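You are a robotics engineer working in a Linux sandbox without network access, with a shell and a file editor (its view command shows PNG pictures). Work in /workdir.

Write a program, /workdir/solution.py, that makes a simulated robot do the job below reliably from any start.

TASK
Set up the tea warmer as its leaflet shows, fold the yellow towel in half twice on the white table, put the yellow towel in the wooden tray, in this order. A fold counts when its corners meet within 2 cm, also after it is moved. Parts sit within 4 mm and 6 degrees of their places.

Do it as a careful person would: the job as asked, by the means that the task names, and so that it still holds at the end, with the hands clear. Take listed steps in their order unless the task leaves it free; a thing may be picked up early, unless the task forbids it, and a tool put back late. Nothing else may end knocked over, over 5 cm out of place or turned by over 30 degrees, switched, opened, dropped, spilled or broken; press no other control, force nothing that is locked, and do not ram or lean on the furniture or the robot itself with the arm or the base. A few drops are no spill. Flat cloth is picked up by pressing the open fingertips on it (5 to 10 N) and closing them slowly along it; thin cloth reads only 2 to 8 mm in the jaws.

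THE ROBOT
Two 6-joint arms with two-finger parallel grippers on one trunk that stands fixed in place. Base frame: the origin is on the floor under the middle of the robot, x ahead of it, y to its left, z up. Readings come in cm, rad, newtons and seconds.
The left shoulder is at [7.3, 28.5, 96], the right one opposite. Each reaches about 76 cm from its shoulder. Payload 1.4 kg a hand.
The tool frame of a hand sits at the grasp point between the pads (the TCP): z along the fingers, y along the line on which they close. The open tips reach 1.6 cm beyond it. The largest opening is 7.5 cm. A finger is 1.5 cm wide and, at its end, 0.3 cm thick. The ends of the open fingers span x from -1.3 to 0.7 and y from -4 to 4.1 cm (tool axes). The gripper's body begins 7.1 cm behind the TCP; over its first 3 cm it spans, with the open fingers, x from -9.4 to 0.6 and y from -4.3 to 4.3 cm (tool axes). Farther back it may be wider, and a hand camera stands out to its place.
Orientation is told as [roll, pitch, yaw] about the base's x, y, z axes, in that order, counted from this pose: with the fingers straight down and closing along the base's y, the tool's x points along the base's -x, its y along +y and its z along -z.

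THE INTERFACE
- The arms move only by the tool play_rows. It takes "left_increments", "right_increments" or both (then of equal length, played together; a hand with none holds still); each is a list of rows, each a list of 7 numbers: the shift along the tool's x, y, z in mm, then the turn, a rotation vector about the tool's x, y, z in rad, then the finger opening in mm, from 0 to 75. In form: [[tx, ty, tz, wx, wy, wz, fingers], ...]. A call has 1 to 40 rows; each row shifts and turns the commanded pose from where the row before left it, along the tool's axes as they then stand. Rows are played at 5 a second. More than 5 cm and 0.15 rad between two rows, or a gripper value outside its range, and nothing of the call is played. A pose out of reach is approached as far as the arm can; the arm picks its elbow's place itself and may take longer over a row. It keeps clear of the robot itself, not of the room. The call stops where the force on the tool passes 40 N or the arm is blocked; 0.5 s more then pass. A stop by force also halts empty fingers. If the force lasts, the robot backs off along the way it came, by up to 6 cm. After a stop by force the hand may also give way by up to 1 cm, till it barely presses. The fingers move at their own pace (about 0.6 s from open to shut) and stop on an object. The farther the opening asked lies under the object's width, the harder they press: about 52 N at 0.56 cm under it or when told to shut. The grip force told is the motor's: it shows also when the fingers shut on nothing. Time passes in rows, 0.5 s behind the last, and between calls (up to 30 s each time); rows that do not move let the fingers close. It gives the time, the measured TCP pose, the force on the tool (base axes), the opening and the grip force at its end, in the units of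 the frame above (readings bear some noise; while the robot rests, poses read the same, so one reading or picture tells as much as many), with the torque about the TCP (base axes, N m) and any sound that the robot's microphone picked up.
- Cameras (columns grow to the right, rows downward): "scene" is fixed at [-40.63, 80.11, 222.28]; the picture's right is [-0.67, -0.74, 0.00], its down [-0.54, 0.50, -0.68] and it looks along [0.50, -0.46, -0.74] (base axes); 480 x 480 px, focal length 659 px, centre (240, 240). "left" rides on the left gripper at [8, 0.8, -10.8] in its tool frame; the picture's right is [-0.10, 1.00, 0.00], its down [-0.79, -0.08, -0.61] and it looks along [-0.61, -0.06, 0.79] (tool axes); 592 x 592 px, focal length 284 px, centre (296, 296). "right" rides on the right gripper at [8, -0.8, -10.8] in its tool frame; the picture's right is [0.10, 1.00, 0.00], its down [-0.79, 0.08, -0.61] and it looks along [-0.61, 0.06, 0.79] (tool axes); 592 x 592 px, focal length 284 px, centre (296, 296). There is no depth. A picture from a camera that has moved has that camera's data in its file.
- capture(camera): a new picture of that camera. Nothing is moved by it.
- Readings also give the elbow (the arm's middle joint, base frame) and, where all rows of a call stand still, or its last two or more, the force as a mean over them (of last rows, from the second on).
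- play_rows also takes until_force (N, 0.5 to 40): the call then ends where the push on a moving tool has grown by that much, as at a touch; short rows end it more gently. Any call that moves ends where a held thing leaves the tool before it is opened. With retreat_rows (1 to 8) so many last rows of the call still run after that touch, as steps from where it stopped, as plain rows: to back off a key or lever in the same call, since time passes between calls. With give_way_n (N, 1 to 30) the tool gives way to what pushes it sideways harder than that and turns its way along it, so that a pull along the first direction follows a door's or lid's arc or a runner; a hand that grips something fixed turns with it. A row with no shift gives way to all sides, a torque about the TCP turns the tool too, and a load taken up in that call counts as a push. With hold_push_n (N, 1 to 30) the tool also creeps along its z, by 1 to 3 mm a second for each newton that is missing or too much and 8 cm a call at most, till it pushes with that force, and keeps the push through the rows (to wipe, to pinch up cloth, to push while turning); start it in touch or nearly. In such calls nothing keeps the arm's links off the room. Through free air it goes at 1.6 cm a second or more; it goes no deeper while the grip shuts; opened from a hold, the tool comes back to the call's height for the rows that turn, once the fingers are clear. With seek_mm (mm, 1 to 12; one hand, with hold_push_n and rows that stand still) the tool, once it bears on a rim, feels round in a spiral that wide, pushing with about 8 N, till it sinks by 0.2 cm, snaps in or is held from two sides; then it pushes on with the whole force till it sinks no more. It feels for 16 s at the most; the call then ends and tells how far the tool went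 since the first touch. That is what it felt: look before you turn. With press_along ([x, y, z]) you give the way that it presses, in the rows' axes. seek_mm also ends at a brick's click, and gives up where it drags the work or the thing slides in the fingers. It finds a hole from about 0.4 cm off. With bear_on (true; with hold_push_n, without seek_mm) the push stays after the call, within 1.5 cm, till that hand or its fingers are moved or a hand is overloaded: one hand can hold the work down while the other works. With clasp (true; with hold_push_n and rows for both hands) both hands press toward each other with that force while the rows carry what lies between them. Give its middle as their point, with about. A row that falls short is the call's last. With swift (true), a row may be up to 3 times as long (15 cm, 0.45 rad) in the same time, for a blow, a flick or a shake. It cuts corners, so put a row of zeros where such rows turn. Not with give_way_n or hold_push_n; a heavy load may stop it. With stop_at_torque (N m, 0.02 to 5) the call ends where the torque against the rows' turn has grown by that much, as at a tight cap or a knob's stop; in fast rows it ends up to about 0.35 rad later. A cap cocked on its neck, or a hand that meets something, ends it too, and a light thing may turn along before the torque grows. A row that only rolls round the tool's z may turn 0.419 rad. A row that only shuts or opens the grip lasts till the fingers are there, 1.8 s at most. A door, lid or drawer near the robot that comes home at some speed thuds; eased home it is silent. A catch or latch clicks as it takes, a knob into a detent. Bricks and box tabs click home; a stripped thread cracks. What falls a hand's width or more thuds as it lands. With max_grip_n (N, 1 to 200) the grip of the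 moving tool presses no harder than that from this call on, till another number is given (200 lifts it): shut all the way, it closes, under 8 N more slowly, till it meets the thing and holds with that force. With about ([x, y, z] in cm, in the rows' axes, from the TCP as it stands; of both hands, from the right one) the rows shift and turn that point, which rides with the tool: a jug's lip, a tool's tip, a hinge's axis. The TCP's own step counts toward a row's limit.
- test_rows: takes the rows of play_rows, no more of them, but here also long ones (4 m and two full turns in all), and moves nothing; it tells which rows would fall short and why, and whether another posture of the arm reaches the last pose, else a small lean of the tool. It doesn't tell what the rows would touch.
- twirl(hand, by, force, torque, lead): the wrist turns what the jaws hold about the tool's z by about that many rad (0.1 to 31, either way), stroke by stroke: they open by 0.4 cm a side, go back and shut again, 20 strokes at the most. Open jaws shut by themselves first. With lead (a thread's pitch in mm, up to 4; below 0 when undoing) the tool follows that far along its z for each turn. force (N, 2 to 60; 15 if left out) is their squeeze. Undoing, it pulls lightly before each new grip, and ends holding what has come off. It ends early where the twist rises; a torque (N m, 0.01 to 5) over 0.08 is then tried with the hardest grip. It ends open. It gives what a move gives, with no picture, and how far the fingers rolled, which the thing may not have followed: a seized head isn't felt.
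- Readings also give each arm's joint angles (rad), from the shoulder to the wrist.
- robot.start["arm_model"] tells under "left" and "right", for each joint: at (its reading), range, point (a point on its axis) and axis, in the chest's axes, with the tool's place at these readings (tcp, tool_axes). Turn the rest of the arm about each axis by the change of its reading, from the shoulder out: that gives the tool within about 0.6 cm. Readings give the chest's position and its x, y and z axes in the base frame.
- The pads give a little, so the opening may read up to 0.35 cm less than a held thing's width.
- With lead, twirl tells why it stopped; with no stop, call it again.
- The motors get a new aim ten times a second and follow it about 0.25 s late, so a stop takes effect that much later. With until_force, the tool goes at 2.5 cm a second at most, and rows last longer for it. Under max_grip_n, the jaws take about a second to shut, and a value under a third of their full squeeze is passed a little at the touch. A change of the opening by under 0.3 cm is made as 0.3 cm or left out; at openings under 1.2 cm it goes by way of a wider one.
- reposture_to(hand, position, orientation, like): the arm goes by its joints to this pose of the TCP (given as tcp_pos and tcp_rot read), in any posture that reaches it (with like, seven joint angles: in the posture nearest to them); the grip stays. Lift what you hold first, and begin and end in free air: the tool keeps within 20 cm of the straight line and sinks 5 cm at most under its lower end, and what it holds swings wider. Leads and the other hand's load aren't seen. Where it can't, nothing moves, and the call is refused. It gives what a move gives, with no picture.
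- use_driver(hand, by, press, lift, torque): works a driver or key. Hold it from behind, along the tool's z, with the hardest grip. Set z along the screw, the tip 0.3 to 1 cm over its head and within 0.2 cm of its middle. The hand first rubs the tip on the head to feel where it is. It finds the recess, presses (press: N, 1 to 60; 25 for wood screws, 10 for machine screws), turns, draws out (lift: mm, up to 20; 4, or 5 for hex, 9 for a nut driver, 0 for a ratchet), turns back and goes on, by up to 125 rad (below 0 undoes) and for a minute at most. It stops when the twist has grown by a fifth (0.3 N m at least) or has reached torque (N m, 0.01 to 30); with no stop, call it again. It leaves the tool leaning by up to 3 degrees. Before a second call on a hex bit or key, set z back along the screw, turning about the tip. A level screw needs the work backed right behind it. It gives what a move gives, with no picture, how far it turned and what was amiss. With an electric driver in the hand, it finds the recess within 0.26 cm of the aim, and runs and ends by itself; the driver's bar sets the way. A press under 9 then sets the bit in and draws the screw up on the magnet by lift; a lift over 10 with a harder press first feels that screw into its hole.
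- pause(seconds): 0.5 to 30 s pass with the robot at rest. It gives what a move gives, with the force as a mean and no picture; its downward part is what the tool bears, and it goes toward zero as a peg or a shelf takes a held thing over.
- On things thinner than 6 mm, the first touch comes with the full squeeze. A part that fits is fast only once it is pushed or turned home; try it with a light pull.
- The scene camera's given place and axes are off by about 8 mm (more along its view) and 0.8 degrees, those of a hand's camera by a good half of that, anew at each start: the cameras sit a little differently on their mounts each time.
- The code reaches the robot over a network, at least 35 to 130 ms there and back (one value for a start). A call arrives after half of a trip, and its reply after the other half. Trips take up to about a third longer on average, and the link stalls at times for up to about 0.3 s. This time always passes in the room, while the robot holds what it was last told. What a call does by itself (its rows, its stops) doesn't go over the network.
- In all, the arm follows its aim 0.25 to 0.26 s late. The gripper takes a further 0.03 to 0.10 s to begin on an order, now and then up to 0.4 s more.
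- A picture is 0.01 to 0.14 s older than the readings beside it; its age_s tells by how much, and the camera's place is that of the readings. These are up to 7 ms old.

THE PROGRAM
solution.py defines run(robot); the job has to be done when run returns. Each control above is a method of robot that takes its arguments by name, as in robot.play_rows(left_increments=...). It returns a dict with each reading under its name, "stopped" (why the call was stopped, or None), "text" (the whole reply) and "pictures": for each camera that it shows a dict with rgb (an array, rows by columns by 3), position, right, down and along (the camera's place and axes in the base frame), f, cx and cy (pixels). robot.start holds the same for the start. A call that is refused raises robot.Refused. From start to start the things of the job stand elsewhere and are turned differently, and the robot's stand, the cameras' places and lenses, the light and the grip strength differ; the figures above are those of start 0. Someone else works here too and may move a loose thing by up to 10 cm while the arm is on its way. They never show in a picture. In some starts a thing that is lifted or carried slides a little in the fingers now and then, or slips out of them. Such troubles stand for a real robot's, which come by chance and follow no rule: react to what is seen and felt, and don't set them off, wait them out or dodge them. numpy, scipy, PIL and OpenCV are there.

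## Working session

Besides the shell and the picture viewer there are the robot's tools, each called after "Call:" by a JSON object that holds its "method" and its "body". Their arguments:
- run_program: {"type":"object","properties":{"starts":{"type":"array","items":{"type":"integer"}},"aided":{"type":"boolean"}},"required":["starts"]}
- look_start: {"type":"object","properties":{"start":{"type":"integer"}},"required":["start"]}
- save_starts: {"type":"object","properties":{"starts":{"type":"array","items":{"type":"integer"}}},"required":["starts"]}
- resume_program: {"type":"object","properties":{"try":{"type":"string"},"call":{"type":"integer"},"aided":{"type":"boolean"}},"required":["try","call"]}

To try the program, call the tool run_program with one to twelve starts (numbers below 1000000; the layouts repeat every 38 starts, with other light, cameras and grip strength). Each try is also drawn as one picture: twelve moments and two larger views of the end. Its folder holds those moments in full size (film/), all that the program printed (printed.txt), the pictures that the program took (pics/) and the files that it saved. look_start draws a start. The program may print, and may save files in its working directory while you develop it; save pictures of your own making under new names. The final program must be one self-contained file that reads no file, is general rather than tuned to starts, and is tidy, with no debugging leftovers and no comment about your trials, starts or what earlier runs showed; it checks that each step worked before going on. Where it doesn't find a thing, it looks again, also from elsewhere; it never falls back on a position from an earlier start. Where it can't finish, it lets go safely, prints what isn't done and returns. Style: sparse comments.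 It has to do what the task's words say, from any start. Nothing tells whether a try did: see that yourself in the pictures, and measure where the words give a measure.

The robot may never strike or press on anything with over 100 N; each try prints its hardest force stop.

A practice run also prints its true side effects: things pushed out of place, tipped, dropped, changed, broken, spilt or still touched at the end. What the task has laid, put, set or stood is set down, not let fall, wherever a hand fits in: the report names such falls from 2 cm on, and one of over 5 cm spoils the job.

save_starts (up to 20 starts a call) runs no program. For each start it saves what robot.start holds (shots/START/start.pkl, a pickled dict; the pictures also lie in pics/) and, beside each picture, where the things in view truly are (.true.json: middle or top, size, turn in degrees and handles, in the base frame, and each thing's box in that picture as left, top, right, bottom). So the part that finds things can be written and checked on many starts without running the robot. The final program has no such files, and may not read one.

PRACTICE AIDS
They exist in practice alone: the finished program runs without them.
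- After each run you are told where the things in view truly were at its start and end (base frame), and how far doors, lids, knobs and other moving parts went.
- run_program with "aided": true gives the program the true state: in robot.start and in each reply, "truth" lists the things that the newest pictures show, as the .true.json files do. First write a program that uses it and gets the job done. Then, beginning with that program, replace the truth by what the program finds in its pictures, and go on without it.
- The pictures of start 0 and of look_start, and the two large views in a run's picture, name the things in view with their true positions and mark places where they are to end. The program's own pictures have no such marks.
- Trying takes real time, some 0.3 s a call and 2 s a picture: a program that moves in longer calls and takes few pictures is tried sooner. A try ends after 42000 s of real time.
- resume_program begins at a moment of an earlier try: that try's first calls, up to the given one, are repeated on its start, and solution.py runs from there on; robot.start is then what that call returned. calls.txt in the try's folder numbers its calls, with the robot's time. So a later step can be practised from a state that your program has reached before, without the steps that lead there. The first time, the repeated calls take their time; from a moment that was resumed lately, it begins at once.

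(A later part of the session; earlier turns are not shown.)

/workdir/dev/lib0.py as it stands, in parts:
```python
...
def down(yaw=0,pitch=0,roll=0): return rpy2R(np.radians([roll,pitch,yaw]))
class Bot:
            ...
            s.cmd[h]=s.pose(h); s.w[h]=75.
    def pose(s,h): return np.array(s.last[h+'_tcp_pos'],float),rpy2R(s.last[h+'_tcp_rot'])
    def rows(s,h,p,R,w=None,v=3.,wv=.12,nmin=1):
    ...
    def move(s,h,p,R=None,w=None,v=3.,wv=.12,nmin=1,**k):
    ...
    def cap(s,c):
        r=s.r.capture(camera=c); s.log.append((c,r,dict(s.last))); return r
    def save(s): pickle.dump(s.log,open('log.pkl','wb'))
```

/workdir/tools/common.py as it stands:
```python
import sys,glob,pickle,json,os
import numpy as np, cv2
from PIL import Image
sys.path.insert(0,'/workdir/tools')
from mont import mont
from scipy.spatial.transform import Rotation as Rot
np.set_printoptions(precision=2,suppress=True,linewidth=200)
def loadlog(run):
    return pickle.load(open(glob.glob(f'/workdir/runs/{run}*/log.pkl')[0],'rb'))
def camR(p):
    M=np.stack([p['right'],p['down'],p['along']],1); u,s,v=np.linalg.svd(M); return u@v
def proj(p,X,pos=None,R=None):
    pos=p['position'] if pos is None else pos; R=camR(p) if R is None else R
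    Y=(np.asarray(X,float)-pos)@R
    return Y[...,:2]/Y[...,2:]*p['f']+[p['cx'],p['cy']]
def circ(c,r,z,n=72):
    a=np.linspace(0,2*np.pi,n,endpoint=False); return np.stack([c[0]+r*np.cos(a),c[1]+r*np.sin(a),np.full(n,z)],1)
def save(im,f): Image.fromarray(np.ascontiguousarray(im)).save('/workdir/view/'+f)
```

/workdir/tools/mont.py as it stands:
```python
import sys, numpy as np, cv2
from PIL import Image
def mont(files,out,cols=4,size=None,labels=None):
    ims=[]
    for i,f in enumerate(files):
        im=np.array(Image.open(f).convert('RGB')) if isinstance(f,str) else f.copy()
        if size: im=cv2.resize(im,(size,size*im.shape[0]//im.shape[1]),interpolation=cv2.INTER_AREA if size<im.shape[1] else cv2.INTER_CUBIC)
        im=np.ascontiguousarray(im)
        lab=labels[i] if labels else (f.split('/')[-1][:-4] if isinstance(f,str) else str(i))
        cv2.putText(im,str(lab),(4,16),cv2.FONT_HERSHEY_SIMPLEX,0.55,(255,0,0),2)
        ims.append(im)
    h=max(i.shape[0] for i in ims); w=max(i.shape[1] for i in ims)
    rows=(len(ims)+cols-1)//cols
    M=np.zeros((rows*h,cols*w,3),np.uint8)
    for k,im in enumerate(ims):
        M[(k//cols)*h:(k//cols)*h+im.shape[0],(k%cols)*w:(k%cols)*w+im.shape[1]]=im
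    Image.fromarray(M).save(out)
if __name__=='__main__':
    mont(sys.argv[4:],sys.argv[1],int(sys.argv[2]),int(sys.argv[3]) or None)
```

View /workdir/view/a.png

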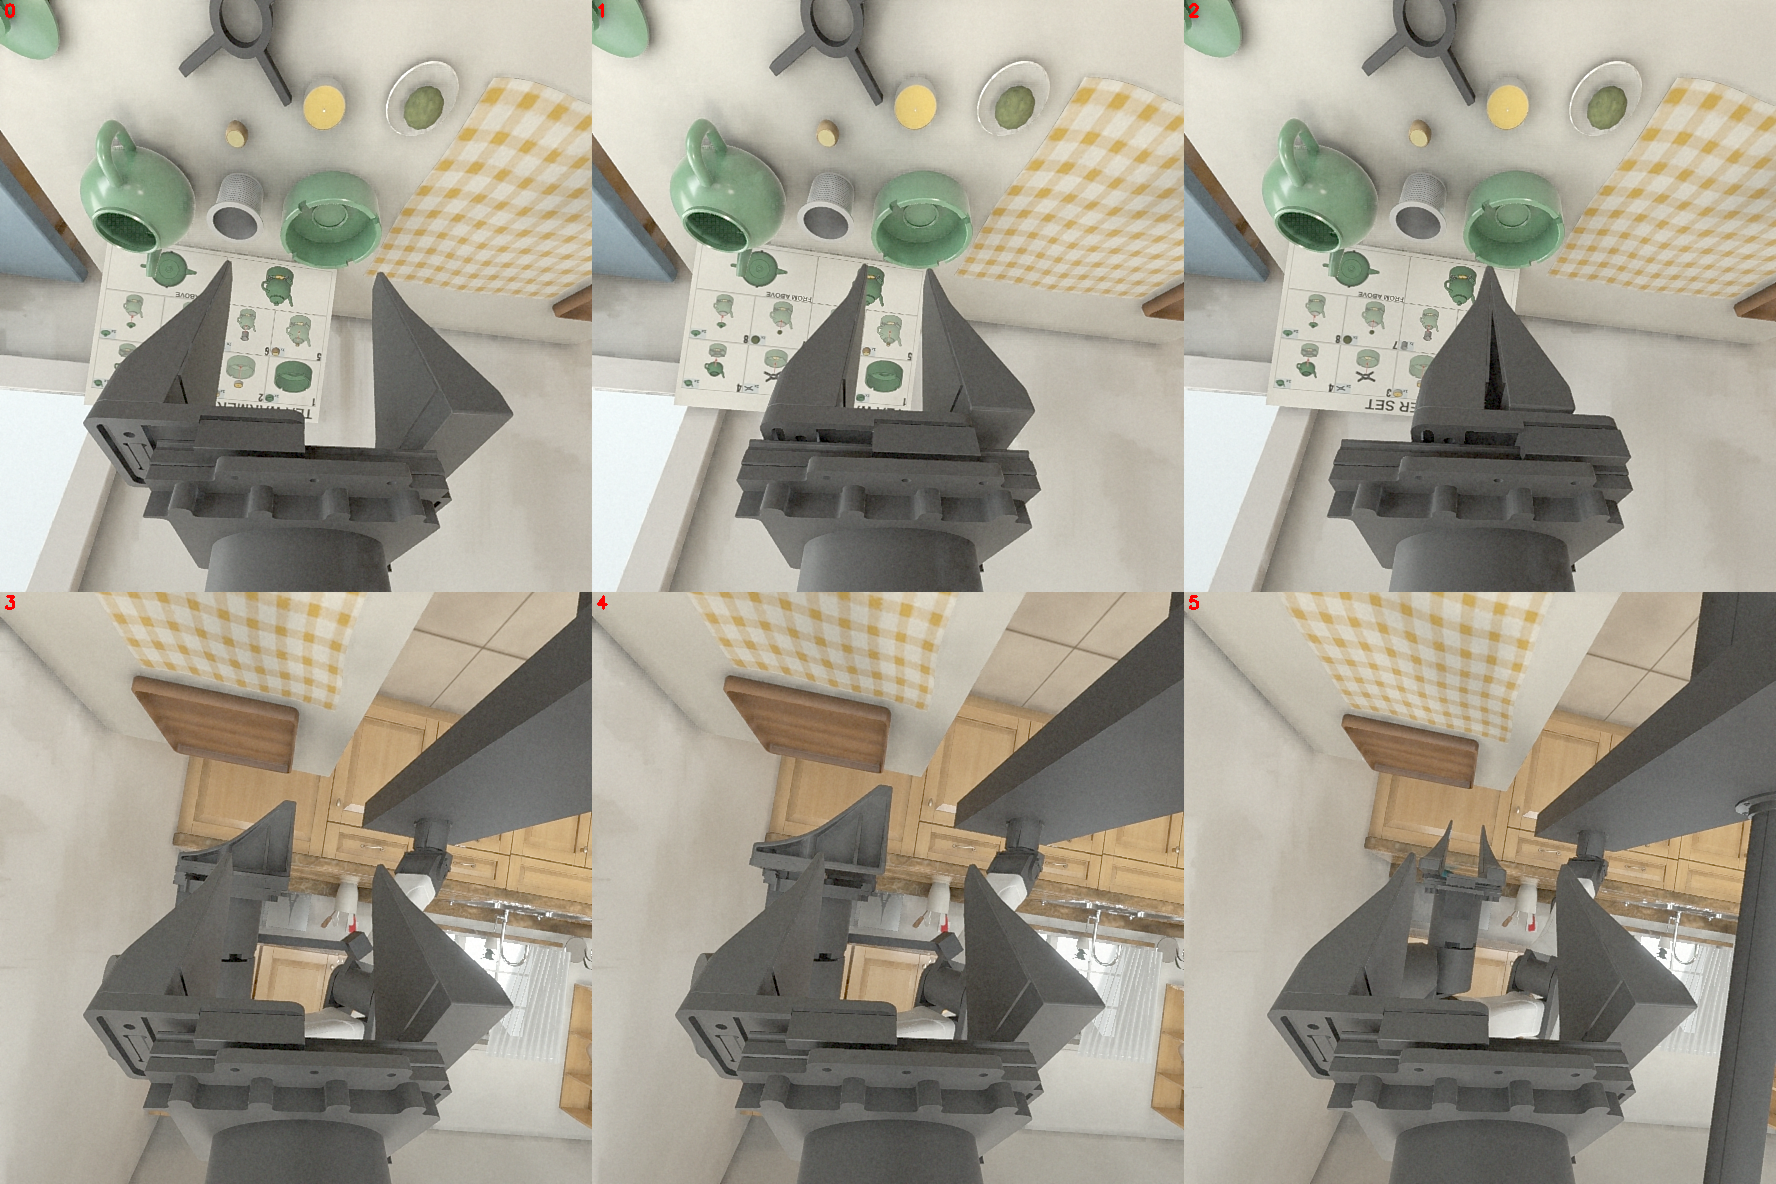

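```bash
cd /workdir && python3 - <<'E'
import sys; sys.path.insert(0,'/workdir/tools')
from common import *
L=loadlog('005'); M=loadlog('006')
def crop(L,i,x0,y0,w,s=480):
    im=L[i][1]['pictures']['right']['rgb'][::-1,::-1]
    im=np.clip((im/255.)**0.8*255,0,255).astype(np.uint8)
    return cv2.resize(im[y0:y0+w,x0:x0+w],(s,s),interpolation=cv2.INTER_CUBIC)
ims=[crop(L,8,120,300,270),crop(L,8,290,230,200),crop(L,8,440,400,130),crop(L,6,410,340,180),
crop(L,10,190,270,200),crop(L,11,230,290,130),crop(L,13,180,290,130),crop(L,13,320,290,100),
crop(L,13,400,330,190),crop(L,9,350,260,240),crop(L,8,440,280,100),crop(M,8,340,250,170)]
mont(ims,'view/a.png',4,None)
E
```

```text
(no output)
```

View /workdir/view/a.png

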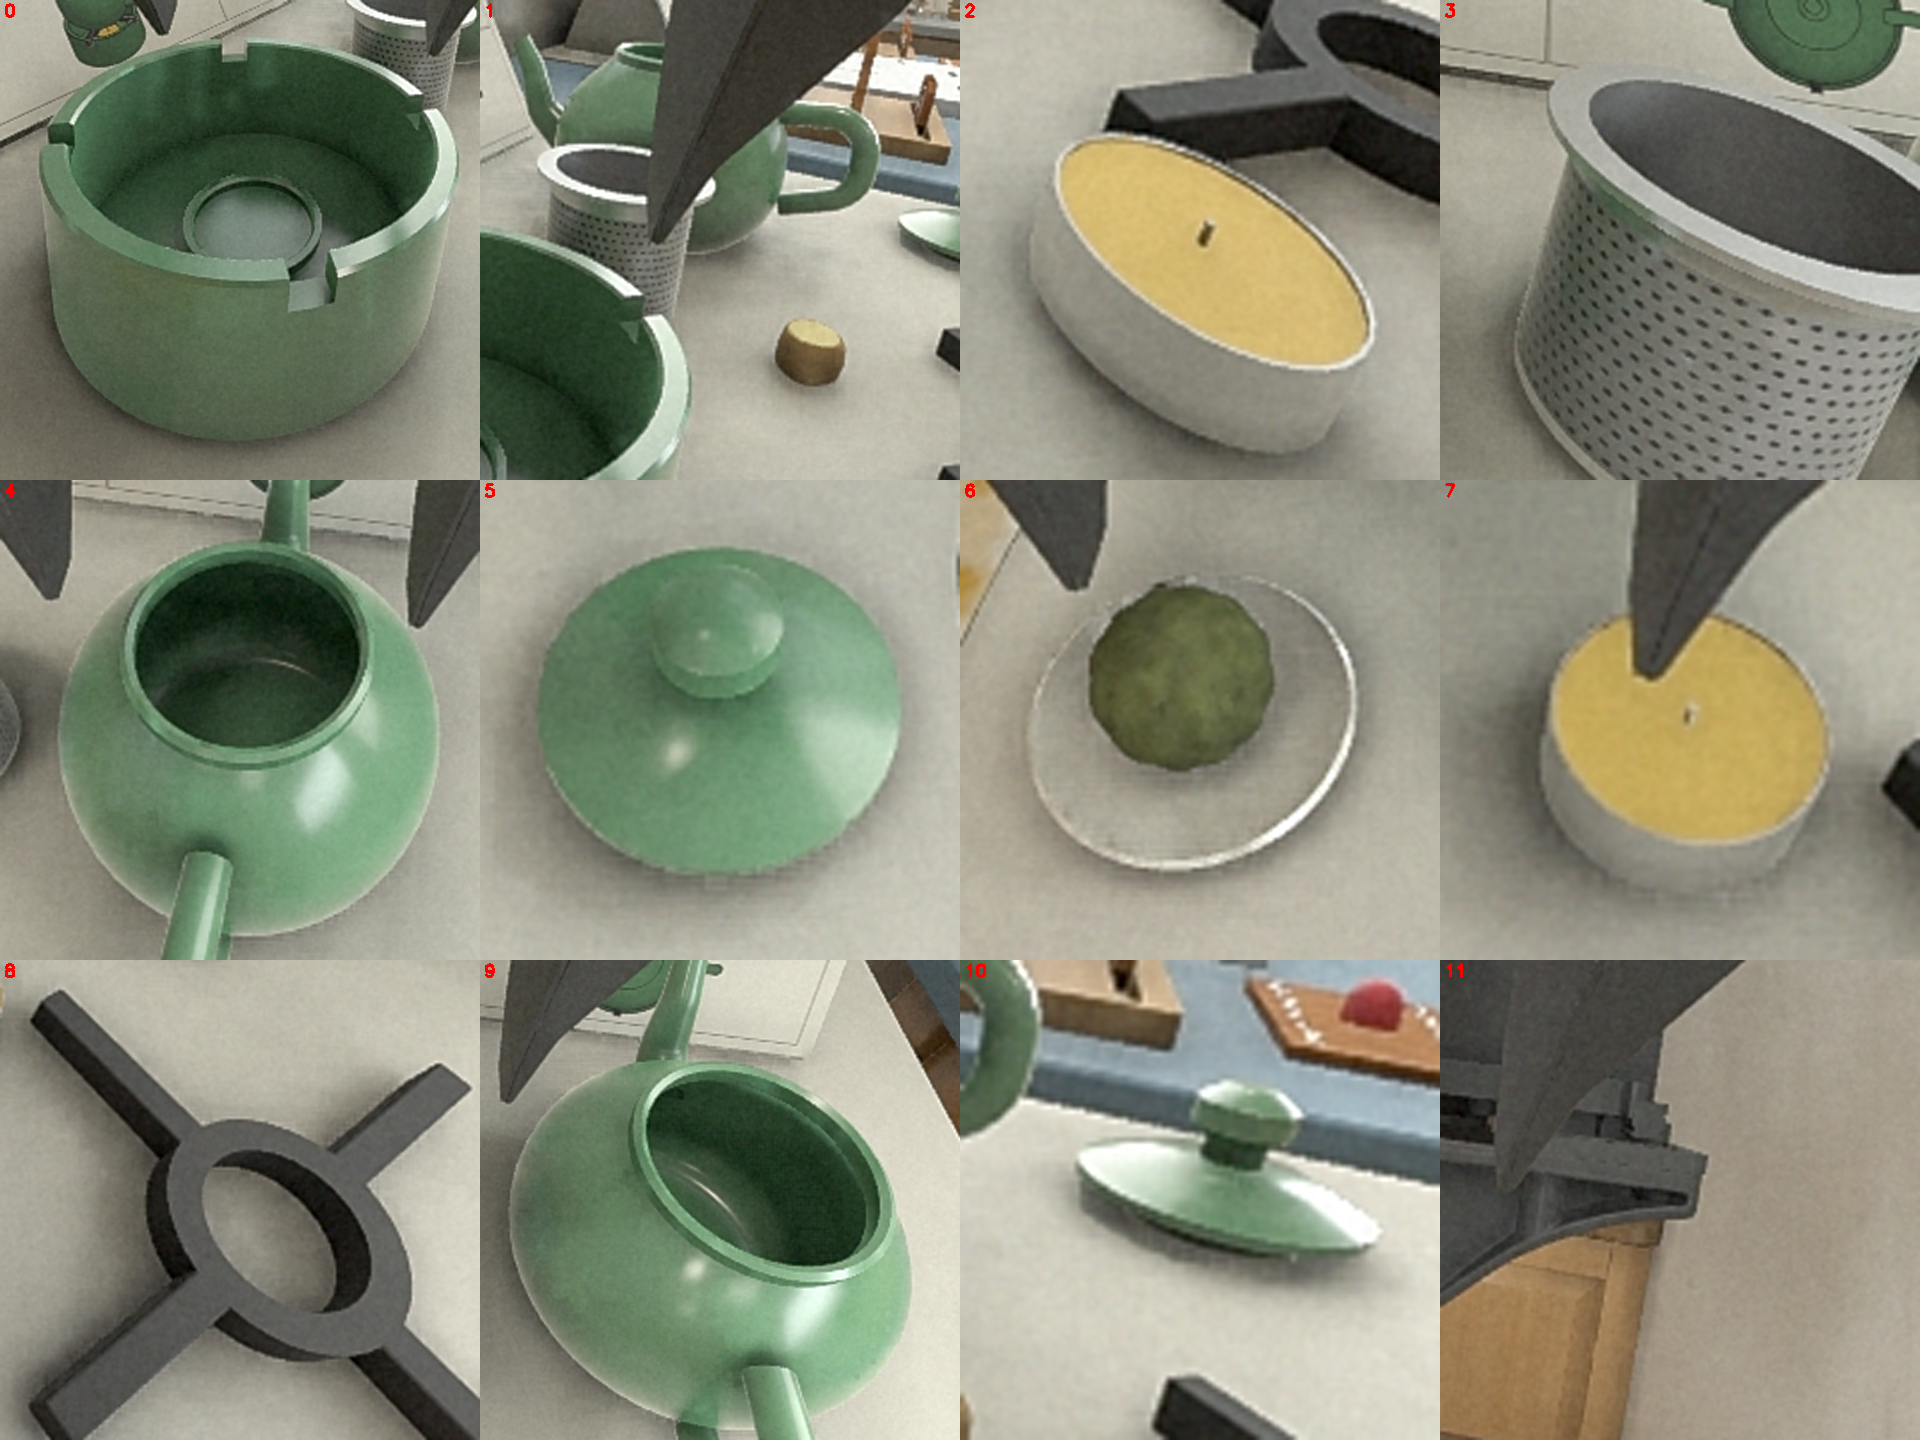

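```bash
cd /workdir && cat > dev/fit0.py <<'E'
import sys; sys.path.insert(0,'/workdir/tools')
from common import *
from scipy import ndimage as ndi
CH={'green':[-1.6,1.6,0],'yellow':[.5,.5,-1],'dark':[-.33,-.34,-.33],'light':[.33,.34,.33],'olive':[-.3,0,-.7],'brown':[.6,0,-1.]}
# profile vertices (r,z) counter-clockwise: bottom, outside going up, top.  marks: vertex -> (channel, side, mode)
G={
'warmer':dict(ch='green',prof=[(0,0),(6.1,0),(6.2,.2),(6.2,4.8),(6.0,5.0),(0,5.0)],rings=[(5.55,5.0,'dark'),],rings2=[(2.1,1.0,'dark'),(2.35,1.0,'light')]),
'pot':dict(ch='green',prof=[(0,0),(3.6,0),(4.6,1),(5.25,2),(5.55,3),(5.6,4),(5.45,5),(5.1,6),(4.4,7),(3.5,8),(0,8)],prof2=[(0,8),(3.2,8),(3.2,8.7),(0,8.8)],rings=[(2.8,8.8,'dark')]),
'lid':dict(ch='green',prof=[(0,.9),(3.3,.9),(3.3,1.1),(2,1.8),(0,2.1)],prof2=[(0,2.7),(.65,2.7),(1.1,3.1),(1.05,3.5),(.5,3.8),(0,3.8)],rings=[]),
'light':dict(ch=None,prof=[(0,0),(1.9,0),(1.9,1.6),(0,1.6)],rings=[(1.83,1.55,'yellow')]),
'ginger':dict(ch='yellow',prof=[(0,0),(.9,0),(1.1,.5),(1.1,1.1),(.85,1.6),(0,1.6)],rings=[]),
'ball':dict(ch='olive',prof=[(1.58*np.sin(a),2-1.58*np.cos(a)) for a in np.linspace(0,np.pi,13)],rings=[]),
'infuser':dict(ch=None,prof=[(0,0),(2.6,0),(2.6,5.8),(0,5.8)],prof2=[(0,5.8),(3.2,5.8),(3.2,6),(0,6)],rings=[(2.5,6,'dark'),(3.2,6,'light')]),
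'grate':dict(ch='dark',par=np.array([6.6,.4,1.2,2.2,1.5])),
}
for g in G.values():
    for k in('prof','prof2'):
        if k in g: g[k]=np.array(g[k],float)
    for k in('rings','rings2'):
        if k in g: g[k]=[list(r) for r in g[k]]
def ring(r,z,n):
    a=(np.arange(n)+.5)*2*np.pi/n; u=np.stack([np.cos(a),np.sin(a),0*a],1)
    return u*r+[0,0,z],u
def contour(prof,eye,step):
    """P,T,N, vertex weights"""
    out=[]; d=np.diff(prof,axis=0); nrm=np.stack([d[:,1],-d[:,0]],1); nrm/=np.linalg.norm(nrm,axis=1)[:,None]
    rho=np.hypot(*eye[:2]); phi=np.arctan2(eye[1],eye[0]); Z=np.array([0,0,1.])
    for i in range(1,len(prof)-1):
        r,z=prof[i]; P,u=ring(r,z,max(12,int(2*np.pi*r/step)))
        f=[nrm[j,0]*(u@eye-r)+nrm[j,1]*(eye[2]-z) for j in(i-1,i)]
        k=f[0]*f[1]<0
        w=abs(f[1])/(abs(f[0])+abs(f[1])+1e-9); n=w[:,None]*nrm[i-1]+(1-w[:,None])*nrm[i]
        for p,uu,nn in zip(P[k],u[k],n[k]): out.append((p,np.cross(Z,uu),uu*nn[0]+Z*nn[1],uu,i,0.))
    for j,(nr,nz) in enumerate(nrm):
        if abs(nr)<1e-3: continue
        c=(prof[j,0]-nz*(eye[2]-prof[j,1])/nr)/rho
        if abs(c)>=1: continue
        m=max(1,int(np.linalg.norm(d[j])/step*.7))
        for s in(1,-1):
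            a=phi+s*np.arccos(c); uu=np.array([np.cos(a),np.sin(a),0])
            for t in(np.arange(m)+.5)/m:
                r,z=prof[j]+t*d[j]; out.append((uu*r+Z*z,uu*d[j,0]+Z*d[j,1],uu*nr+Z*nz,uu,j,t))
    return out
def edges(name,eye,step):
    g=G[name]; E=[]; Z=np.array([0,0,1.])
    if name=='grate':
        L,w,h,ro,ri=g['par']
        def add(p,t,n,dp):
            top=(n@(eye-p))<0
            dp=dict(dp)
            if top: dp[('grate','par',2)]=Z
            E.append((p+Z*h*top,t,n,'dark',1,dp))
        for k in range(4):
            u=np.array([np.cos(k*np.pi/2),np.sin(k*np.pi/2),0]); v=np.cross(Z,u)
            for s in np.arange(ro+.3,L-.1,step):
                for q in(1,-1): add(u*s+q*w*v,u,q*v,{('grate','par',1):q*v})
            for q in(-.15,.15): add(u*L+q*v,v,u,{('grate','par',0):u})
        for r,s,i in((ro,1,3),(ri,-1,4)):
            P,U=ring(r,0,int(2*np.pi*r/step))
            for p,u in zip(P,U):
                if s<0 or abs(p[:2]).min()>w+.2: add(p,np.cross(Z,u),s*u,{('grate','par',i):u})
        return E
    if g['ch']:
        for key in('prof','prof2'):
            if key in g:
                for p,t,n,u,j,a in contour(g[key],eye,step):
                    if name=='warmer' and p[2]>4 and abs(p[:2]).min()<.9: continue
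                    E.append((p,t,n,g['ch'],1,{(name,key,j,0):u*(1-a),(name,key,j,1):Z*(1-a),(name,key,j+1,0):u*a,(name,key,j+1,1):Z*a}))
    for key in('rings','rings2'):
        for i,(r,z,ch) in enumerate(g.get(key,[])):
            P,U=ring(r,z,int(2*np.pi*r/step))
            for p,u in zip(P,U):
                if name=='warmer' and key=='rings' and abs(p[:2]).min()<.9: continue
                if name=='warmer' and key=='rings2':
                    q=p+(eye-p)*(5-z)/(eye[2]-z)
                    if np.hypot(*q[:2])>5.2: continue
                    if (u@(eye-p)>0)!=(ch=='light'): continue
                E.append((p,np.cross(Z,u),u,ch,0,{(name,key,i,0):u,(name,key,i,1):Z}))
    return E
def pieces(name):
    g=G[name]
    if name=='grate':
        L,w,h,ro,ri=g['par']; box=np.array([[x,y,z] for x in(-L,L) for y in(-w,w) for z in(0,h)])
        out=[box,box[:,[1,0,2]]]
        a=np.linspace(0,2*np.pi,17)
        for a0,a1 in zip(a,a[1:]): out.append(np.array([[r*np.cos(t),r*np.sin(t),z] for r in(ri,ro) for t in(a0,a1) for z in(0,h)]))
        out=[np.array([[s*x,y,z] for x in(ri,L) for y in(-w,w) for z in(0,h)])[:,o] for s in(1,-1) for o in([0,1,2],[1,0,2])]+out[2:]
        return out
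    out=[np.vstack([ring(r,z,32)[0] for r,z in g[k]]) for k in('prof','prof2') if k in g]
    if name=='pot':
        ball=Rot.random(40,random_state=0).apply([1,0,0])
        for path,r in(([(4.5,6.5),(8,6.9),(9.2,5.8),(9.2,3.5),(8,2.3),(5,2)],.8),([(-4.5,3),(-7.5,5),(-9.3,9)],1.2)):
            for a,b in zip(path,path[1:]): out.append(np.vstack([ball*r+[a[0],0,a[1]],ball*r+[b[0],0,b[1]]]))
    return out
class View:
    def __init__(s,p,last=None,cam='right'):
        s.p=p; s.rgb=p['rgb']; s.pos=np.array(p['position'],float); s.R=camR(p); s.pos0=s.pos.copy(); s.R0=s.R.copy(); s.f=p['f']; s.c=np.array([p['cx'],p['cy']]); s.last=last
        im=cv2.GaussianBlur(s.rgb.astype(np.float32),(0,0),.7); top=im[:250].reshape(-1,3); k=(np.ptp(top,axis=1)<.22*top.max(1))&(top.mean(1)>np.percentile(top.mean(1),40))
        s.im=im/np.median(top[k],0)
        m=np.zeros(im.shape[:2],np.uint8)
        cv2.fillPoly(m,[np.array([[232,250],[215,258],[95,360],[70,420],[70,592],[530,592],[530,400],[385,258],[365,265],[365,400],[225,400],[240,270]])],1)
        s.mask=m
    def proj(s,X):
        Y=(X-s.pos)@s.R; return Y[...,:2]/np.maximum(Y[...,2:],1)*s.f+s.c
def measure(v,B,rng):
    masks={}
    for n,(R,t) in B.items():
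        m=np.zeros(v.mask.shape,np.uint8)
        for pc in pieces(n):
            X=pc@R.T+t
            if (((X-v.pos)@v.R)[:,2]>2).all(): cv2.fillConvexPoly(m,cv2.convexHull(np.round(v.proj(X)*8).astype(np.int32)),1,shift=3)
        masks[n]=m
    dist={n:np.linalg.norm(t-v.pos) for n,(R,t) in B.items()}; out=[]
    for n,(R,t) in B.items():
        if not masks[n].any(): continue
        E=edges(n,R.T@(v.pos-t),max(.2,dist[n]*5/v.f))
        if not E: continue
        P=np.array([e[0] for e in E]);T=np.array([e[1] for e in E])@R.T;N=np.array([e[2] for e in E])@R.T; X=P@R.T+t
        u=v.proj(X); d=v.proj(X+.01*T/np.linalg.norm(T,axis=1)[:,None])-u; nr=np.stack([d[:,1],-d[:,0]],1); nr/=np.linalg.norm(nr,axis=1)[:,None]+1e-12
        nr*=np.sign(((v.proj(X+.01*N)-u)*nr).sum(1))[:,None]
        ok=(u>3).all(1)&(u<588).all(1); ui=np.clip(np.round(u),0,591).astype(int); uo=np.clip(np.round(u+3*nr),0,591).astype(int)
        ok&=v.mask[ui[:,1],ui[:,0]]==0
        sil=np.array([e[4] for e in E])>0
        ok&=~(sil&(masks[n][uo[:,1],uo[:,0]]>0))
        for o in B:
            if o!=n and (dist[o]<dist[n] or G[o]['ch']==G[n]['ch']): ok&=(masks[o][ui[:,1],ui[:,0]]==0)&(masks[o][uo[:,1],uo[:,0]]==0)
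        s=np.arange(-rng-2,rng+2.1,.5); S=(u[:,None]+s[None,:,None]*nr[:,None]-.5).astype(np.float32)
        val=cv2.remap(v.im,S[...,0],S[...,1],cv2.INTER_LINEAR,borderMode=cv2.BORDER_REPLICATE)
        f=(val*np.array([CH[e[3]] for e in E])[:,None]).sum(2); g=(f[:,:-4]-f[:,4:]); ss=s[2:-2]
        j=np.clip((g*np.exp(-.5*(ss/rng)**2)).argmax(1),1,len(ss)-2); I=np.arange(len(j))
        for _ in range(2): j=np.clip(j+(g[I,j+1]>g[I,j])*1-(g[I,j-1]>g[I,j]),1,len(ss)-2)
        a,b,c=g[I,j-1],g[I,j],g[I,j+1]; off=ss[j]+.5*np.clip(.5*(a-c)/np.minimum(a-2*b+c,-1e-6),-1,1)
        ok&=(b>.03)
        for i in np.where(ok)[0]: out.append((n,P[i],u[i]+off[i]*nr[i],nr[i],min(1,b[i]/.12),E[i][5]))
    return out
def solve(V,B,rng,free=(),geo=(),it=3,prior=(3,.2),bsig=.04,B0=None,tilt=()):
    M=[measure(v,B,rng) for v in V]; names=list(free); gi={k:i for i,k in enumerate(geo)}
    nb=6*len(V); ng=nb+6*len(names); n=ng+len(geo); dg=np.zeros(len(geo))
    for _ in range(it):
        H=np.zeros((n,n)); r=np.zeros(n); stats=[]
        for k,(v,m) in enumerate(zip(V,M)):
            J=np.zeros((len(m),n)); e=np.zeros(len(m)); w=np.zeros(len(m))
            for i,(nm,P,u,nr,wt,dp) in enumerate(m):
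                R,t=B[nm]; P=P+sum((d*dg[gi[q]] for q,d in dp.items() if q in gi),np.zeros(3)); X=R@P+t; Y=(X-v.pos)@v.R
                e[i]=nr@(u-(Y[:2]/Y[2]*v.f+v.c)); a=v.R@(np.array([nr[0],nr[1],-nr@Y[:2]/Y[2]])*v.f/Y[2])
                J[i,6*k:6*k+3]=-a; J[i,6*k+3:6*k+6]=-np.cross(X-v.pos,a)
                if nm in names: o=nb+6*names.index(nm); J[i,o:o+3]=a; J[i,o+3:o+6]=np.cross(X-t,a)
                for q,d in dp.items():
                    if q in gi: J[i,ng+gi[q]]+=a@R@d
                w[i]=wt/(1+(e[i]/max(.5,rng/5))**2)**2
            H+=J.T@(J*w[:,None]); r+=J.T@(w*e); stats.append((len(m),np.median(abs(e)) if len(m) else 0))
            pw=np.repeat(1/np.array(prior)**2,3); H[6*k:6*k+6,6*k:6*k+6]+=np.diag(pw)
            r[6*k:6*k+6]+=pw*np.r_[v.pos0-v.pos,Rot.from_matrix(v.R0@v.R.T).as_rotvec()]
        for k,nm in enumerate(names):
            o=nb+6*k; sg=bsig if nm!='pot' else 1; pw=1/np.array([sg,sg,1e-3,1e-4 if nm not in tilt else .1,1e-4 if nm not in tilt else .1,.01])**2
            H[o:o+6,o:o+6]+=np.diag(pw); r[o:o+6]+=pw*np.r_[B0[nm][1]-B[nm][1],Rot.from_matrix(B0[nm][0]@B[nm][0].T).as_rotvec()]
        H[ng:,ng:]+=np.eye(len(geo))/.05**2; r[ng:]-=dg/.05**2
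        x=np.linalg.solve(H,r)
        for k,v in enumerate(V): v.pos=v.pos+x[6*k:6*k+3]; v.R=Rot.from_rotvec(x[6*k+3:6*k+6]).as_matrix()@v.R
        for k,nm in enumerate(names): o=nb+6*k; B[nm]=(Rot.from_rotvec(x[o+3:o+6]).as_matrix()@B[nm][0],B[nm][1]+x[o:o+3])
        dg+=x[ng:]
    for q,d in zip(geo,dg):
        if q[1]=='par': G[q[0]]['par'][q[2]]+=d
        else: G[q[0]][q[1]][q[2]][q[3]]+=d
    return M,stats
def draw(v,B,m,s=1):
    im=cv2.resize(v.rgb,None,fx=s,fy=s,interpolation=cv2.INTER_CUBIC)
    for nm,P,u,nr,wt,dp in m:
        R,t=B[nm]; q=v.proj(R@P+t); e=abs(nr@(u-q)); cv2.circle(im,(int(q[0]*s),int(q[1]*s)),1,(255,0,0) if e>1 else (0,0,255),-1)
    return im
NAMES={'green tea warmer':'warmer','tealight':'light','cross grate':'grate','green teapot':'pot','ginger piece':'ginger','steel infuser':'infuser','blooming tea ball':'ball','green teapot lid':'lid'}
def bodies(truth):
    return {NAMES[t['name']]:(Rot.from_euler('z',t['yaw'],degrees=True).as_matrix(),np.array([*t['centre'][:2],74.])) for t in truth if t['name'] in NAMES}
R0=np.diag([-1.,1,-1])
def err(v,h='right'):
    l=v.last; Rt=Rot.from_euler('xyz',l[h+'_tcp_rot']).as_matrix()@R0; p=np.array(l[h+'_tcp_pos']); D=v.R@v.R0.T
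    return v.pos+D@(p-v.pos0)-p,np.degrees(Rot.from_matrix(D).as_rotvec()),Rt
E
cat > dev/a1.py <<'E'
from fit0 import *
L=loadlog('005')[5:]+[loadlog('004')[i] for i in(0,8)]+[loadlog('006')[i] for i in(0,11,14)]
B=bodies(L[0][1]['truth']); B0=dict(B)
V=[View(r['pictures'][c],l) for c,r,l in L]
for v in V:
    for rng in(30,25,20,15,10,6,4): M,st=solve([v],B,rng,prior=(1,.08))
    e=err(v); print(st,e[0],e[1],v.last['right_joint angles'])
pickle.dump((V,B),open('a1.pkl','wb'))
mont([draw(v,B,measure(v,B,4))[:400][::-1,::-1] for v in V[:12]],'../view/a.png',3,None)
E
cd dev && time python3 a1.py
```

```text
[(292, np.float64(0.33154583649183544))] [-0.08 -0.35  0.04] [ 1.24 -1.    5.27] [0.127, 0.866, 0.0, 1.176, 1.094, 1.573, 0.127]
[(293, np.float64(0.5785932192374731))] [-0.21 -0.54  0.14] [-1.89 -0.48  4.63] [0.161, 0.398, 0.0, 2.04, 0.108, 1.662, 0.138]
[(232, np.float64(0.5483572588707369))] [ 0.69 -0.06  0.32] [ 0.16 -3.6   4.19] [0.009, 0.557, 0.0, 1.737, 0.606, 1.004, -1.147]
[(390, np.float64(0.5947184105668435))] [-0.86  0.16 -0.1 ] [0.17 2.14 3.86] [0.276, 0.654, 0.0, 1.559, 0.871, 2.176, 1.482]
[(347, np.float64(0.6996895062302081))] [ 0.01 -0.49  0.03] [ 1.53 -1.34  4.96] [-0.119, 0.853, 0.0, 1.068, 1.218, 1.58, -0.119]
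[(288, np.float64(0.8140354837274333))] [ 0.07 -0.66 -0.36] [ 2.49 -1.87  4.96] [-0.34, 1.005, 0.0, 0.754, 1.381, 1.581, -0.339]
[(206, np.float64(0.38010561280038635))] [-0.18 -0.32  0.02] [ 0.86 -3.23  4.72] [-0.637, 0.609, 0.0, 1.703, 0.826, 1.58, -0.635]
[(250, np.float64(0.5149073002146283))] [ 0.14 -0.41  0.12] [ 1.55 -0.97  5.04] [-0.187, 0.33, 0.0, 2.154, 0.665, 1.569, -0.19]
[(273, np.float64(0.5556037897437208))] [-0.09 -0.39  0.15] [ 1.57 -1.51  4.93] [0.19, 0.414, 0.0, 2.019, 0.705, 1.56, 0.188]
[(300, np.float64(0.5693285988978922))] [ 0.03 -0.66  0.18] [-0.64 -1.26  5.01] [-0.312, -0.188, 0.0, 1.951, 0.878, 1.422, -0.274]
[(304, np.float64(0.4708145354865294))] [ 0.01 -0.58  0.04] [ 1.48 -1.16  5.05] [-0.033, 0.651, 0.0, 0.878, 1.529, 1.56, -0.037]
[(364, np.float64(0.5142190342627243))] [-0.02 -0.52  0.27] [ 0.05 -0.88  5.43] [0.002, -0.079, 0.0, 1.976, 0.899, 1.576, 0.007]
[(337, np.float64(0.5945718562197948))] [-0.03 -0.4   0.05] [ 0.83 -0.88  5.37] [-0.147, 0.511, 0.0, 1.487, 0.974, 1.548, -0.143]
[(343, np.float64(0.6008123648963041))] [ 0.02 -0.46  0.05] [ 0.99 -1.08  5.29] [-0.148, 0.513, 0.0, 1.487, 0.977, 1.541, -0.147]
real	0m7.524s
user	0m7.285s
sys	0m0.347s
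```

View /workdir/view/a.png

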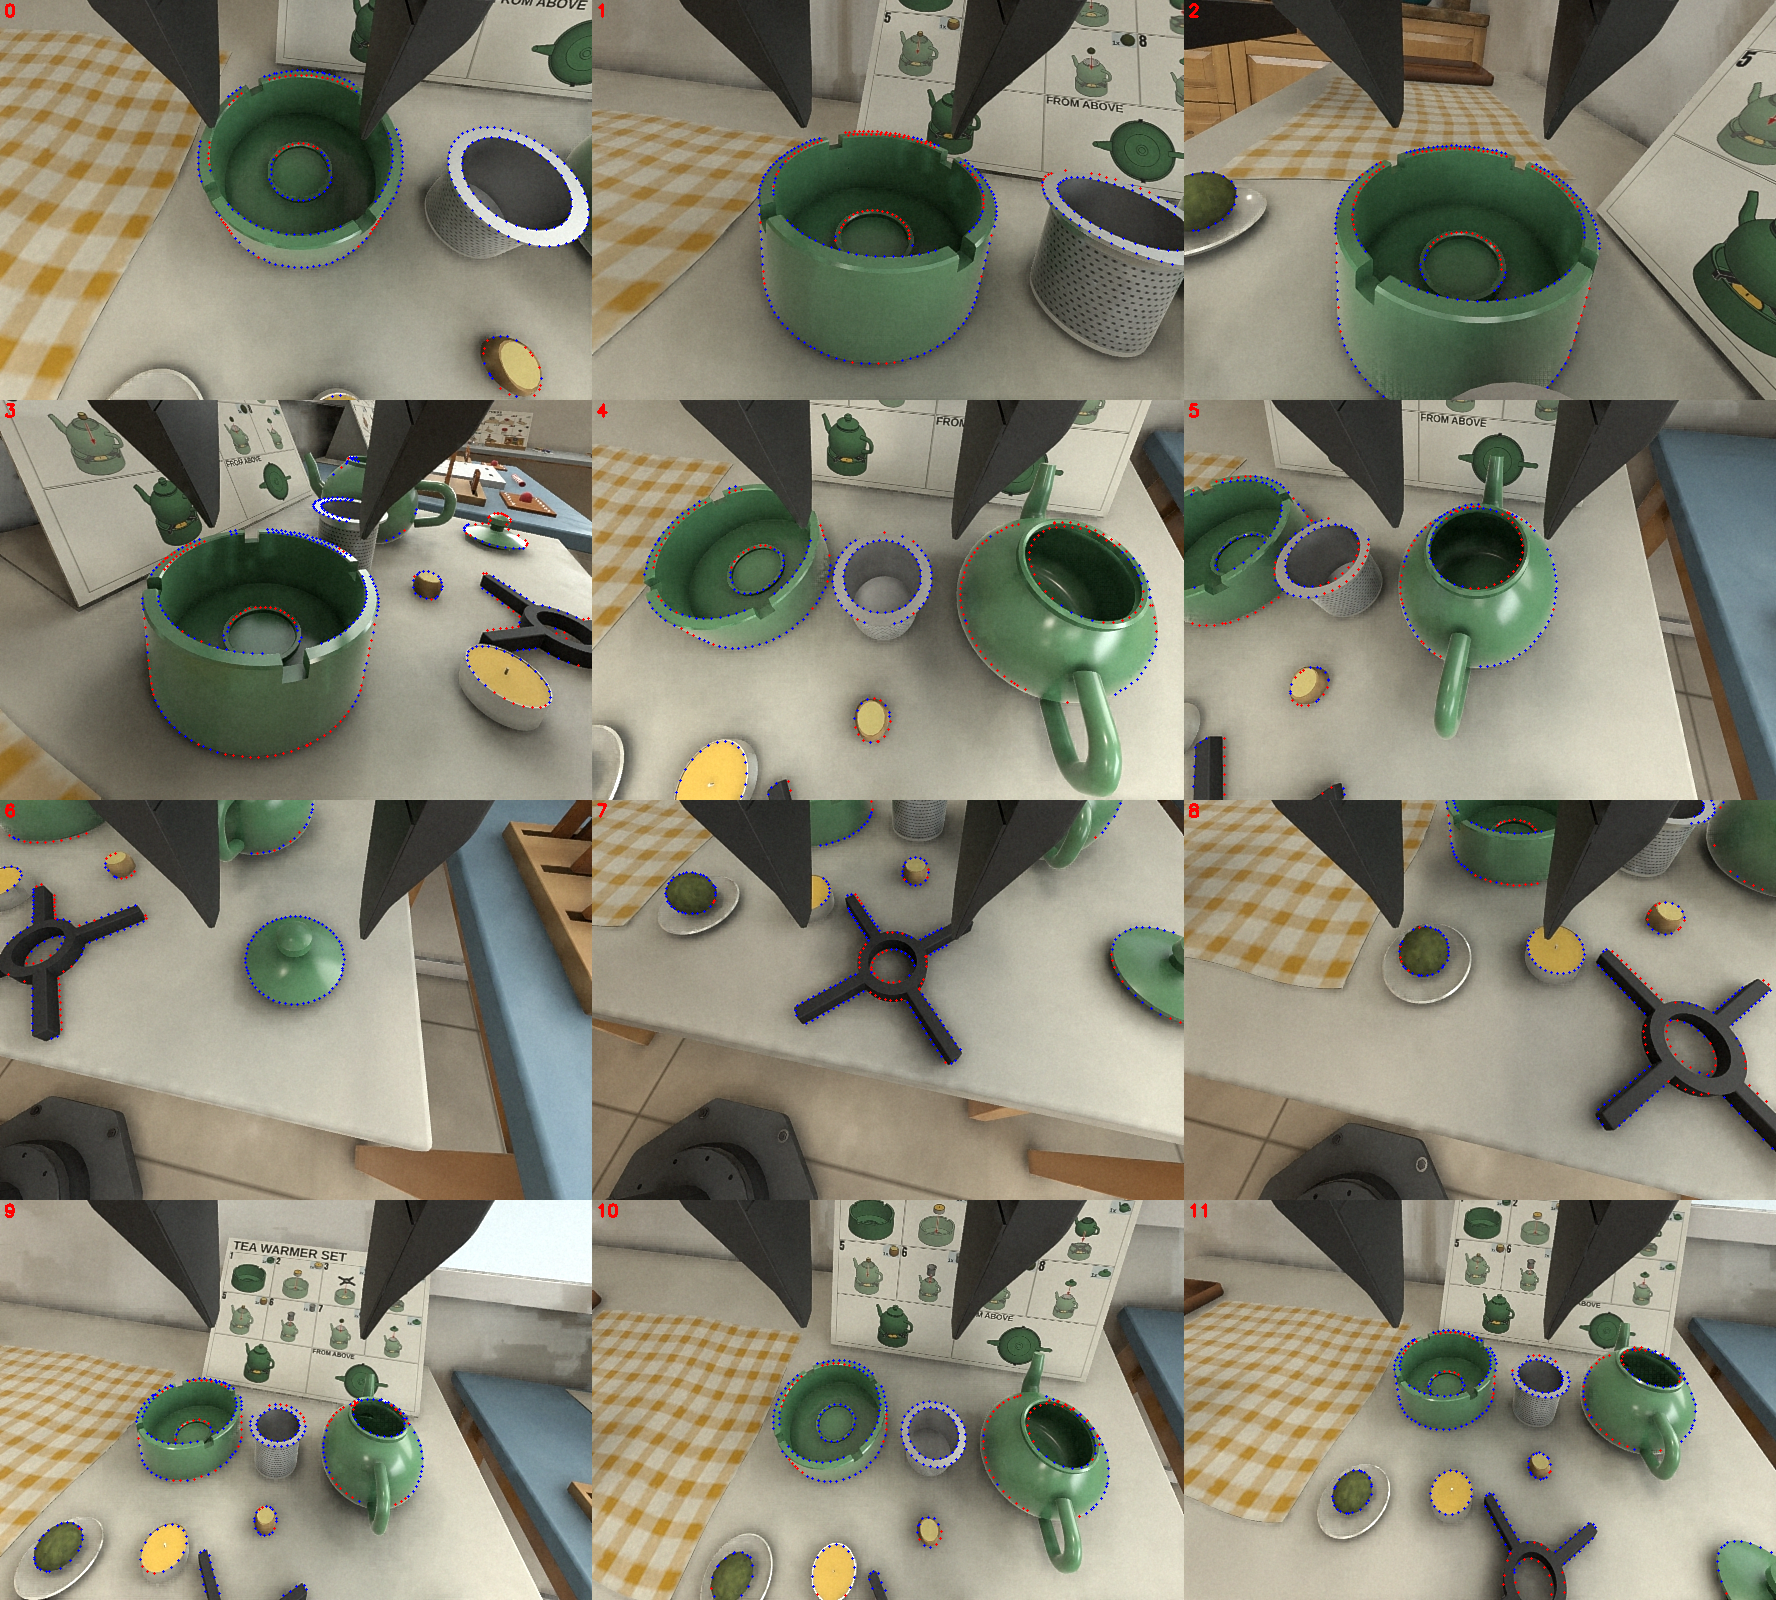

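```bash
cd /workdir && cat > dev/a2.py <<'E'
from fit0 import *
import fit0
V,B=pickle.load(open('a1.pkl','rb')); B0=dict(B)
geo=[('warmer','prof',1,0),('warmer','prof',4,0),('warmer','prof',3,1),('warmer','rings',0,0),('warmer','rings2',0,0),('warmer','rings2',0,1),('warmer','rings2',1,0),('warmer','rings2',1,1)]
geo+=[('pot','prof',i,0) for i in range(1,10)]+[('pot','rings',0,0),('pot','rings',0,1),('pot','prof2',2,0),('pot','prof2',2,1)]
geo+=[('lid','prof',1,1),('lid','prof',2,1),('lid','prof',1,0),('lid','prof',2,0),('light','rings',0,0),('light','rings',0,1),('infuser','rings',0,0),('infuser','rings',1,0)]
geo+=[('ginger','prof',i,0) for i in range(1,5)]+[('grate','par',i) for i in range(5)]
for rng in(5,4,4,3,3,3,3,3,2,2,2,2): M,st=solve(V,B,rng,free=list(B),geo=geo,B0=B0,prior=(2,.2),it=2)
print(np.array(st).T)
for n,g in G.items(): print(n,{k:np.round(np.array(v)[:,:2].astype(float),2).tolist() if k not in('ch','par') and len(v) else v for k,v in g.items()}); print('   ',B[n][1]-B0[n][1])
for v in V:
    e=err(v); print(e[2].T@e[0],e[2].T@e[1],v.last['right_joint angles'])
pickle.dump((V,B,G),open('a2.pkl','wb'))
E
cd dev && time python3 a2.py; cd ..; cat dev/lib0.py > solution.py; cat >> solution.py <<'E'
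def run(robot):
    b=Bot(robot); T={t['name']:t for t in robot.start['truth']}
    w=np.array([*T['green tea warmer']['centre'][:2],74])
    b.cap('right')
    for d,y,p in [((-12,-15,22),0,-15),((-2,-15,26),0,-20),((-14,-28,12),-20,-10),((-14,-14,8),0,0),((-14,-2,8),30,-10),((-12,-8,8),-45,-20),((-6,-6,14),45,-30),((0,0,12),0,-20),((0,0,20),0,-25),((0,0,16),-45,-20),((0,-2,14),-80,-20),((0,-12,14),0,-30),((0,-22,16),-20,-25),((-2,-22,16),70,-20),((-10,-15,18),0,-20)]:
        b.move('right',w+d,down(y,p)); b.cap('right')
    b.move('right',[25,-50,98],down(0,-10))
    for d,y,p in [((-12,10,22),-30,-10),((-10,2,16),-45,-20),((-5,2,16),-60,-30)]:
        b.move('left',w+d,down(y,p)); b.cap('left')
    b.save()
E
```

```text
[[286.   288.   238.   394.   339.   290.   206.   256.   269.   295.   305.   359.   335.   341.  ]
 [  0.22   0.26   0.33   0.28   0.2    0.19   0.17   0.17   0.18   0.26   0.19   0.24   0.16   0.18]]
warmer {'ch': 'green', 'prof': [[0.0, 0.0], [5.92, 0.0], [6.2, 0.2], [6.2, 4.91], [6.13, 5.0], [0.0, 5.0]], 'rings': [[5.59, 5.0]], 'rings2': [[2.11, 0.79], [2.36, 1.0]]}
    [ 0.03  0.05 -0.  ]
pot {'ch': 'green', 'prof': [[0.0, 0.0], [3.66, 0.0], [4.62, 1.0], [5.34, 2.0], [5.74, 3.0], [5.74, 4.0], [5.64, 5.0], [5.32, 6.0], [4.67, 7.0], [3.56, 8.0], [0.0, 8.0]], 'prof2': [[0.0, 8.0], [3.2, 8.0], [3.28, 8.81], [0.0, 8.8]], 'rings': [[2.94, 8.81]]}
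    [ 0.18 -0.06  0.  ]
lid {'ch': 'green', 'prof': [[0.0, 0.9], [3.28, 0.8], [3.29, 1.02], [2.0, 1.8], [0.0, 2.1]], 'prof2': [[0.0, 2.7], [0.65, 2.7], [1.1, 3.1], [1.05, 3.5], [0.5, 3.8], [0.0, 3.8]], 'rings': []}
    [-0.01 -0.02 -0.  ]
light {'ch': None, 'prof': [[0.0, 0.0], [1.9, 0.0], [1.9, 1.6], [0.0, 1.6]], 'rings': [[1.82, 1.56]]}
    [ 0.02 -0.    0.  ]
ginger {'ch': 'yellow', 'prof': [[0.0, 0.0], [0.9, 0.0], [1.07, 0.5], [1.06, 1.1], [0.88, 1.6], [0.0, 1.6]], 'rings': []}
    [0.02 0.01 0.  ]
ball {'ch': 'olive', 'prof': [[0.0, 0.42], [0.41, 0.47], [0.79, 0.63], [1.12, 0.88], [1.37, 1.21], [1.53, 1.59], [1.58, 2.0], [1.53, 2.41], [1.37, 2.79], [1.12, 3.12], [0.79, 3.37], [0.41, 3.53], [0.0, 3.58]], 'rings': []}
    [-0.02 -0.   -0.  ]
infuser {'ch': None, 'prof': [[0.0, 0.0], [2.6, 0.0], [2.6, 5.8], [0.0, 5.8]], 'prof2': [[0.0, 5.8], [3.2, 5.8], [3.2, 6.0], [0.0, 6.0]], 'rings': [[2.53, 6.0], [3.22, 6.0]]}
    [ 0.   -0.04  0.  ]
grate {'ch': 'dark', 'par': array([6.6 , 0.39, 1.11, 2.32, 1.58])}
    [-0.04  0.02  0.  ]
[ 0.12 -0.31 -0.17] [-1.3  -1.3  -5.02] [0.127, 0.866, 0.0, 1.176, 1.094, 1.573, 0.127]
[ 0.11 -0.52 -0.35] [-1.24 -1.09 -4.8 ] [0.161, 0.398, 0.0, 2.04, 0.108, 1.662, 0.138]
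[-0.33 -0.69 -0.24] [ 0.22 -1.81 -5.63] [0.009, 0.557, 0.0, 1.737, 0.606, 1.004, -1.147]
[ 0.47 -0.76 -0.26] [-0.93  0.84 -4.32] [0.276, 0.654, 0.0, 1.559, 0.871, 2.176, 1.482]
[ 0.08 -0.54 -0.21] [-1.49 -1.81 -4.9 ] [-0.119, 0.853, 0.0, 1.068, 1.218, 1.58, -0.119]
[ 0.03 -0.63 -0.07] [-1.44 -2.08 -4.88] [-0.34, 1.005, 0.0, 0.754, 1.381, 1.581, -0.339]
[ 0.12 -0.39  0.11] [-1.3  -3.05 -4.73] [-0.637, 0.609, 0.0, 1.703, 0.826, 1.58, -0.635]
[ 0.03 -0.42 -0.09] [-1.5  -1.86 -4.94] [-0.187, 0.33, 0.0, 2.154, 0.665, 1.569, -0.19]
[ 0.12 -0.38 -0.13] [-1.5  -1.62 -4.94] [0.19, 0.414, 0.0, 2.019, 0.705, 1.56, 0.188]
[ 0.16 -0.45 -0.44] [-1.35 -1.86 -4.64] [-0.312, -0.188, 0.0, 1.951, 0.878, 1.422, -0.274]
[ 0.18 -0.47 -0.27] [-1.56 -1.52 -4.92] [-0.033, 0.651, 0.0, 0.878, 1.529, 1.56, -0.037]
[ 0.23 -0.38 -0.35] [-1.53 -1.68 -5.  ] [0.002, -0.079, 0.0, 1.976, 0.899, 1.576, 0.007]
[ 0.18 -0.42 -0.25] [-1.56 -1.45 -5.04] [-0.147, 0.511, 0.0, 1.487, 0.974, 1.548, -0.143]
[ 0.14 -0.47 -0.25] [-1.66 -1.71 -4.99] [-0.148, 0.513, 0.0, 1.487, 0.977, 1.541, -0.147]
real	0m8.884s
user	0m15.298s
sys	0m0.220s
```

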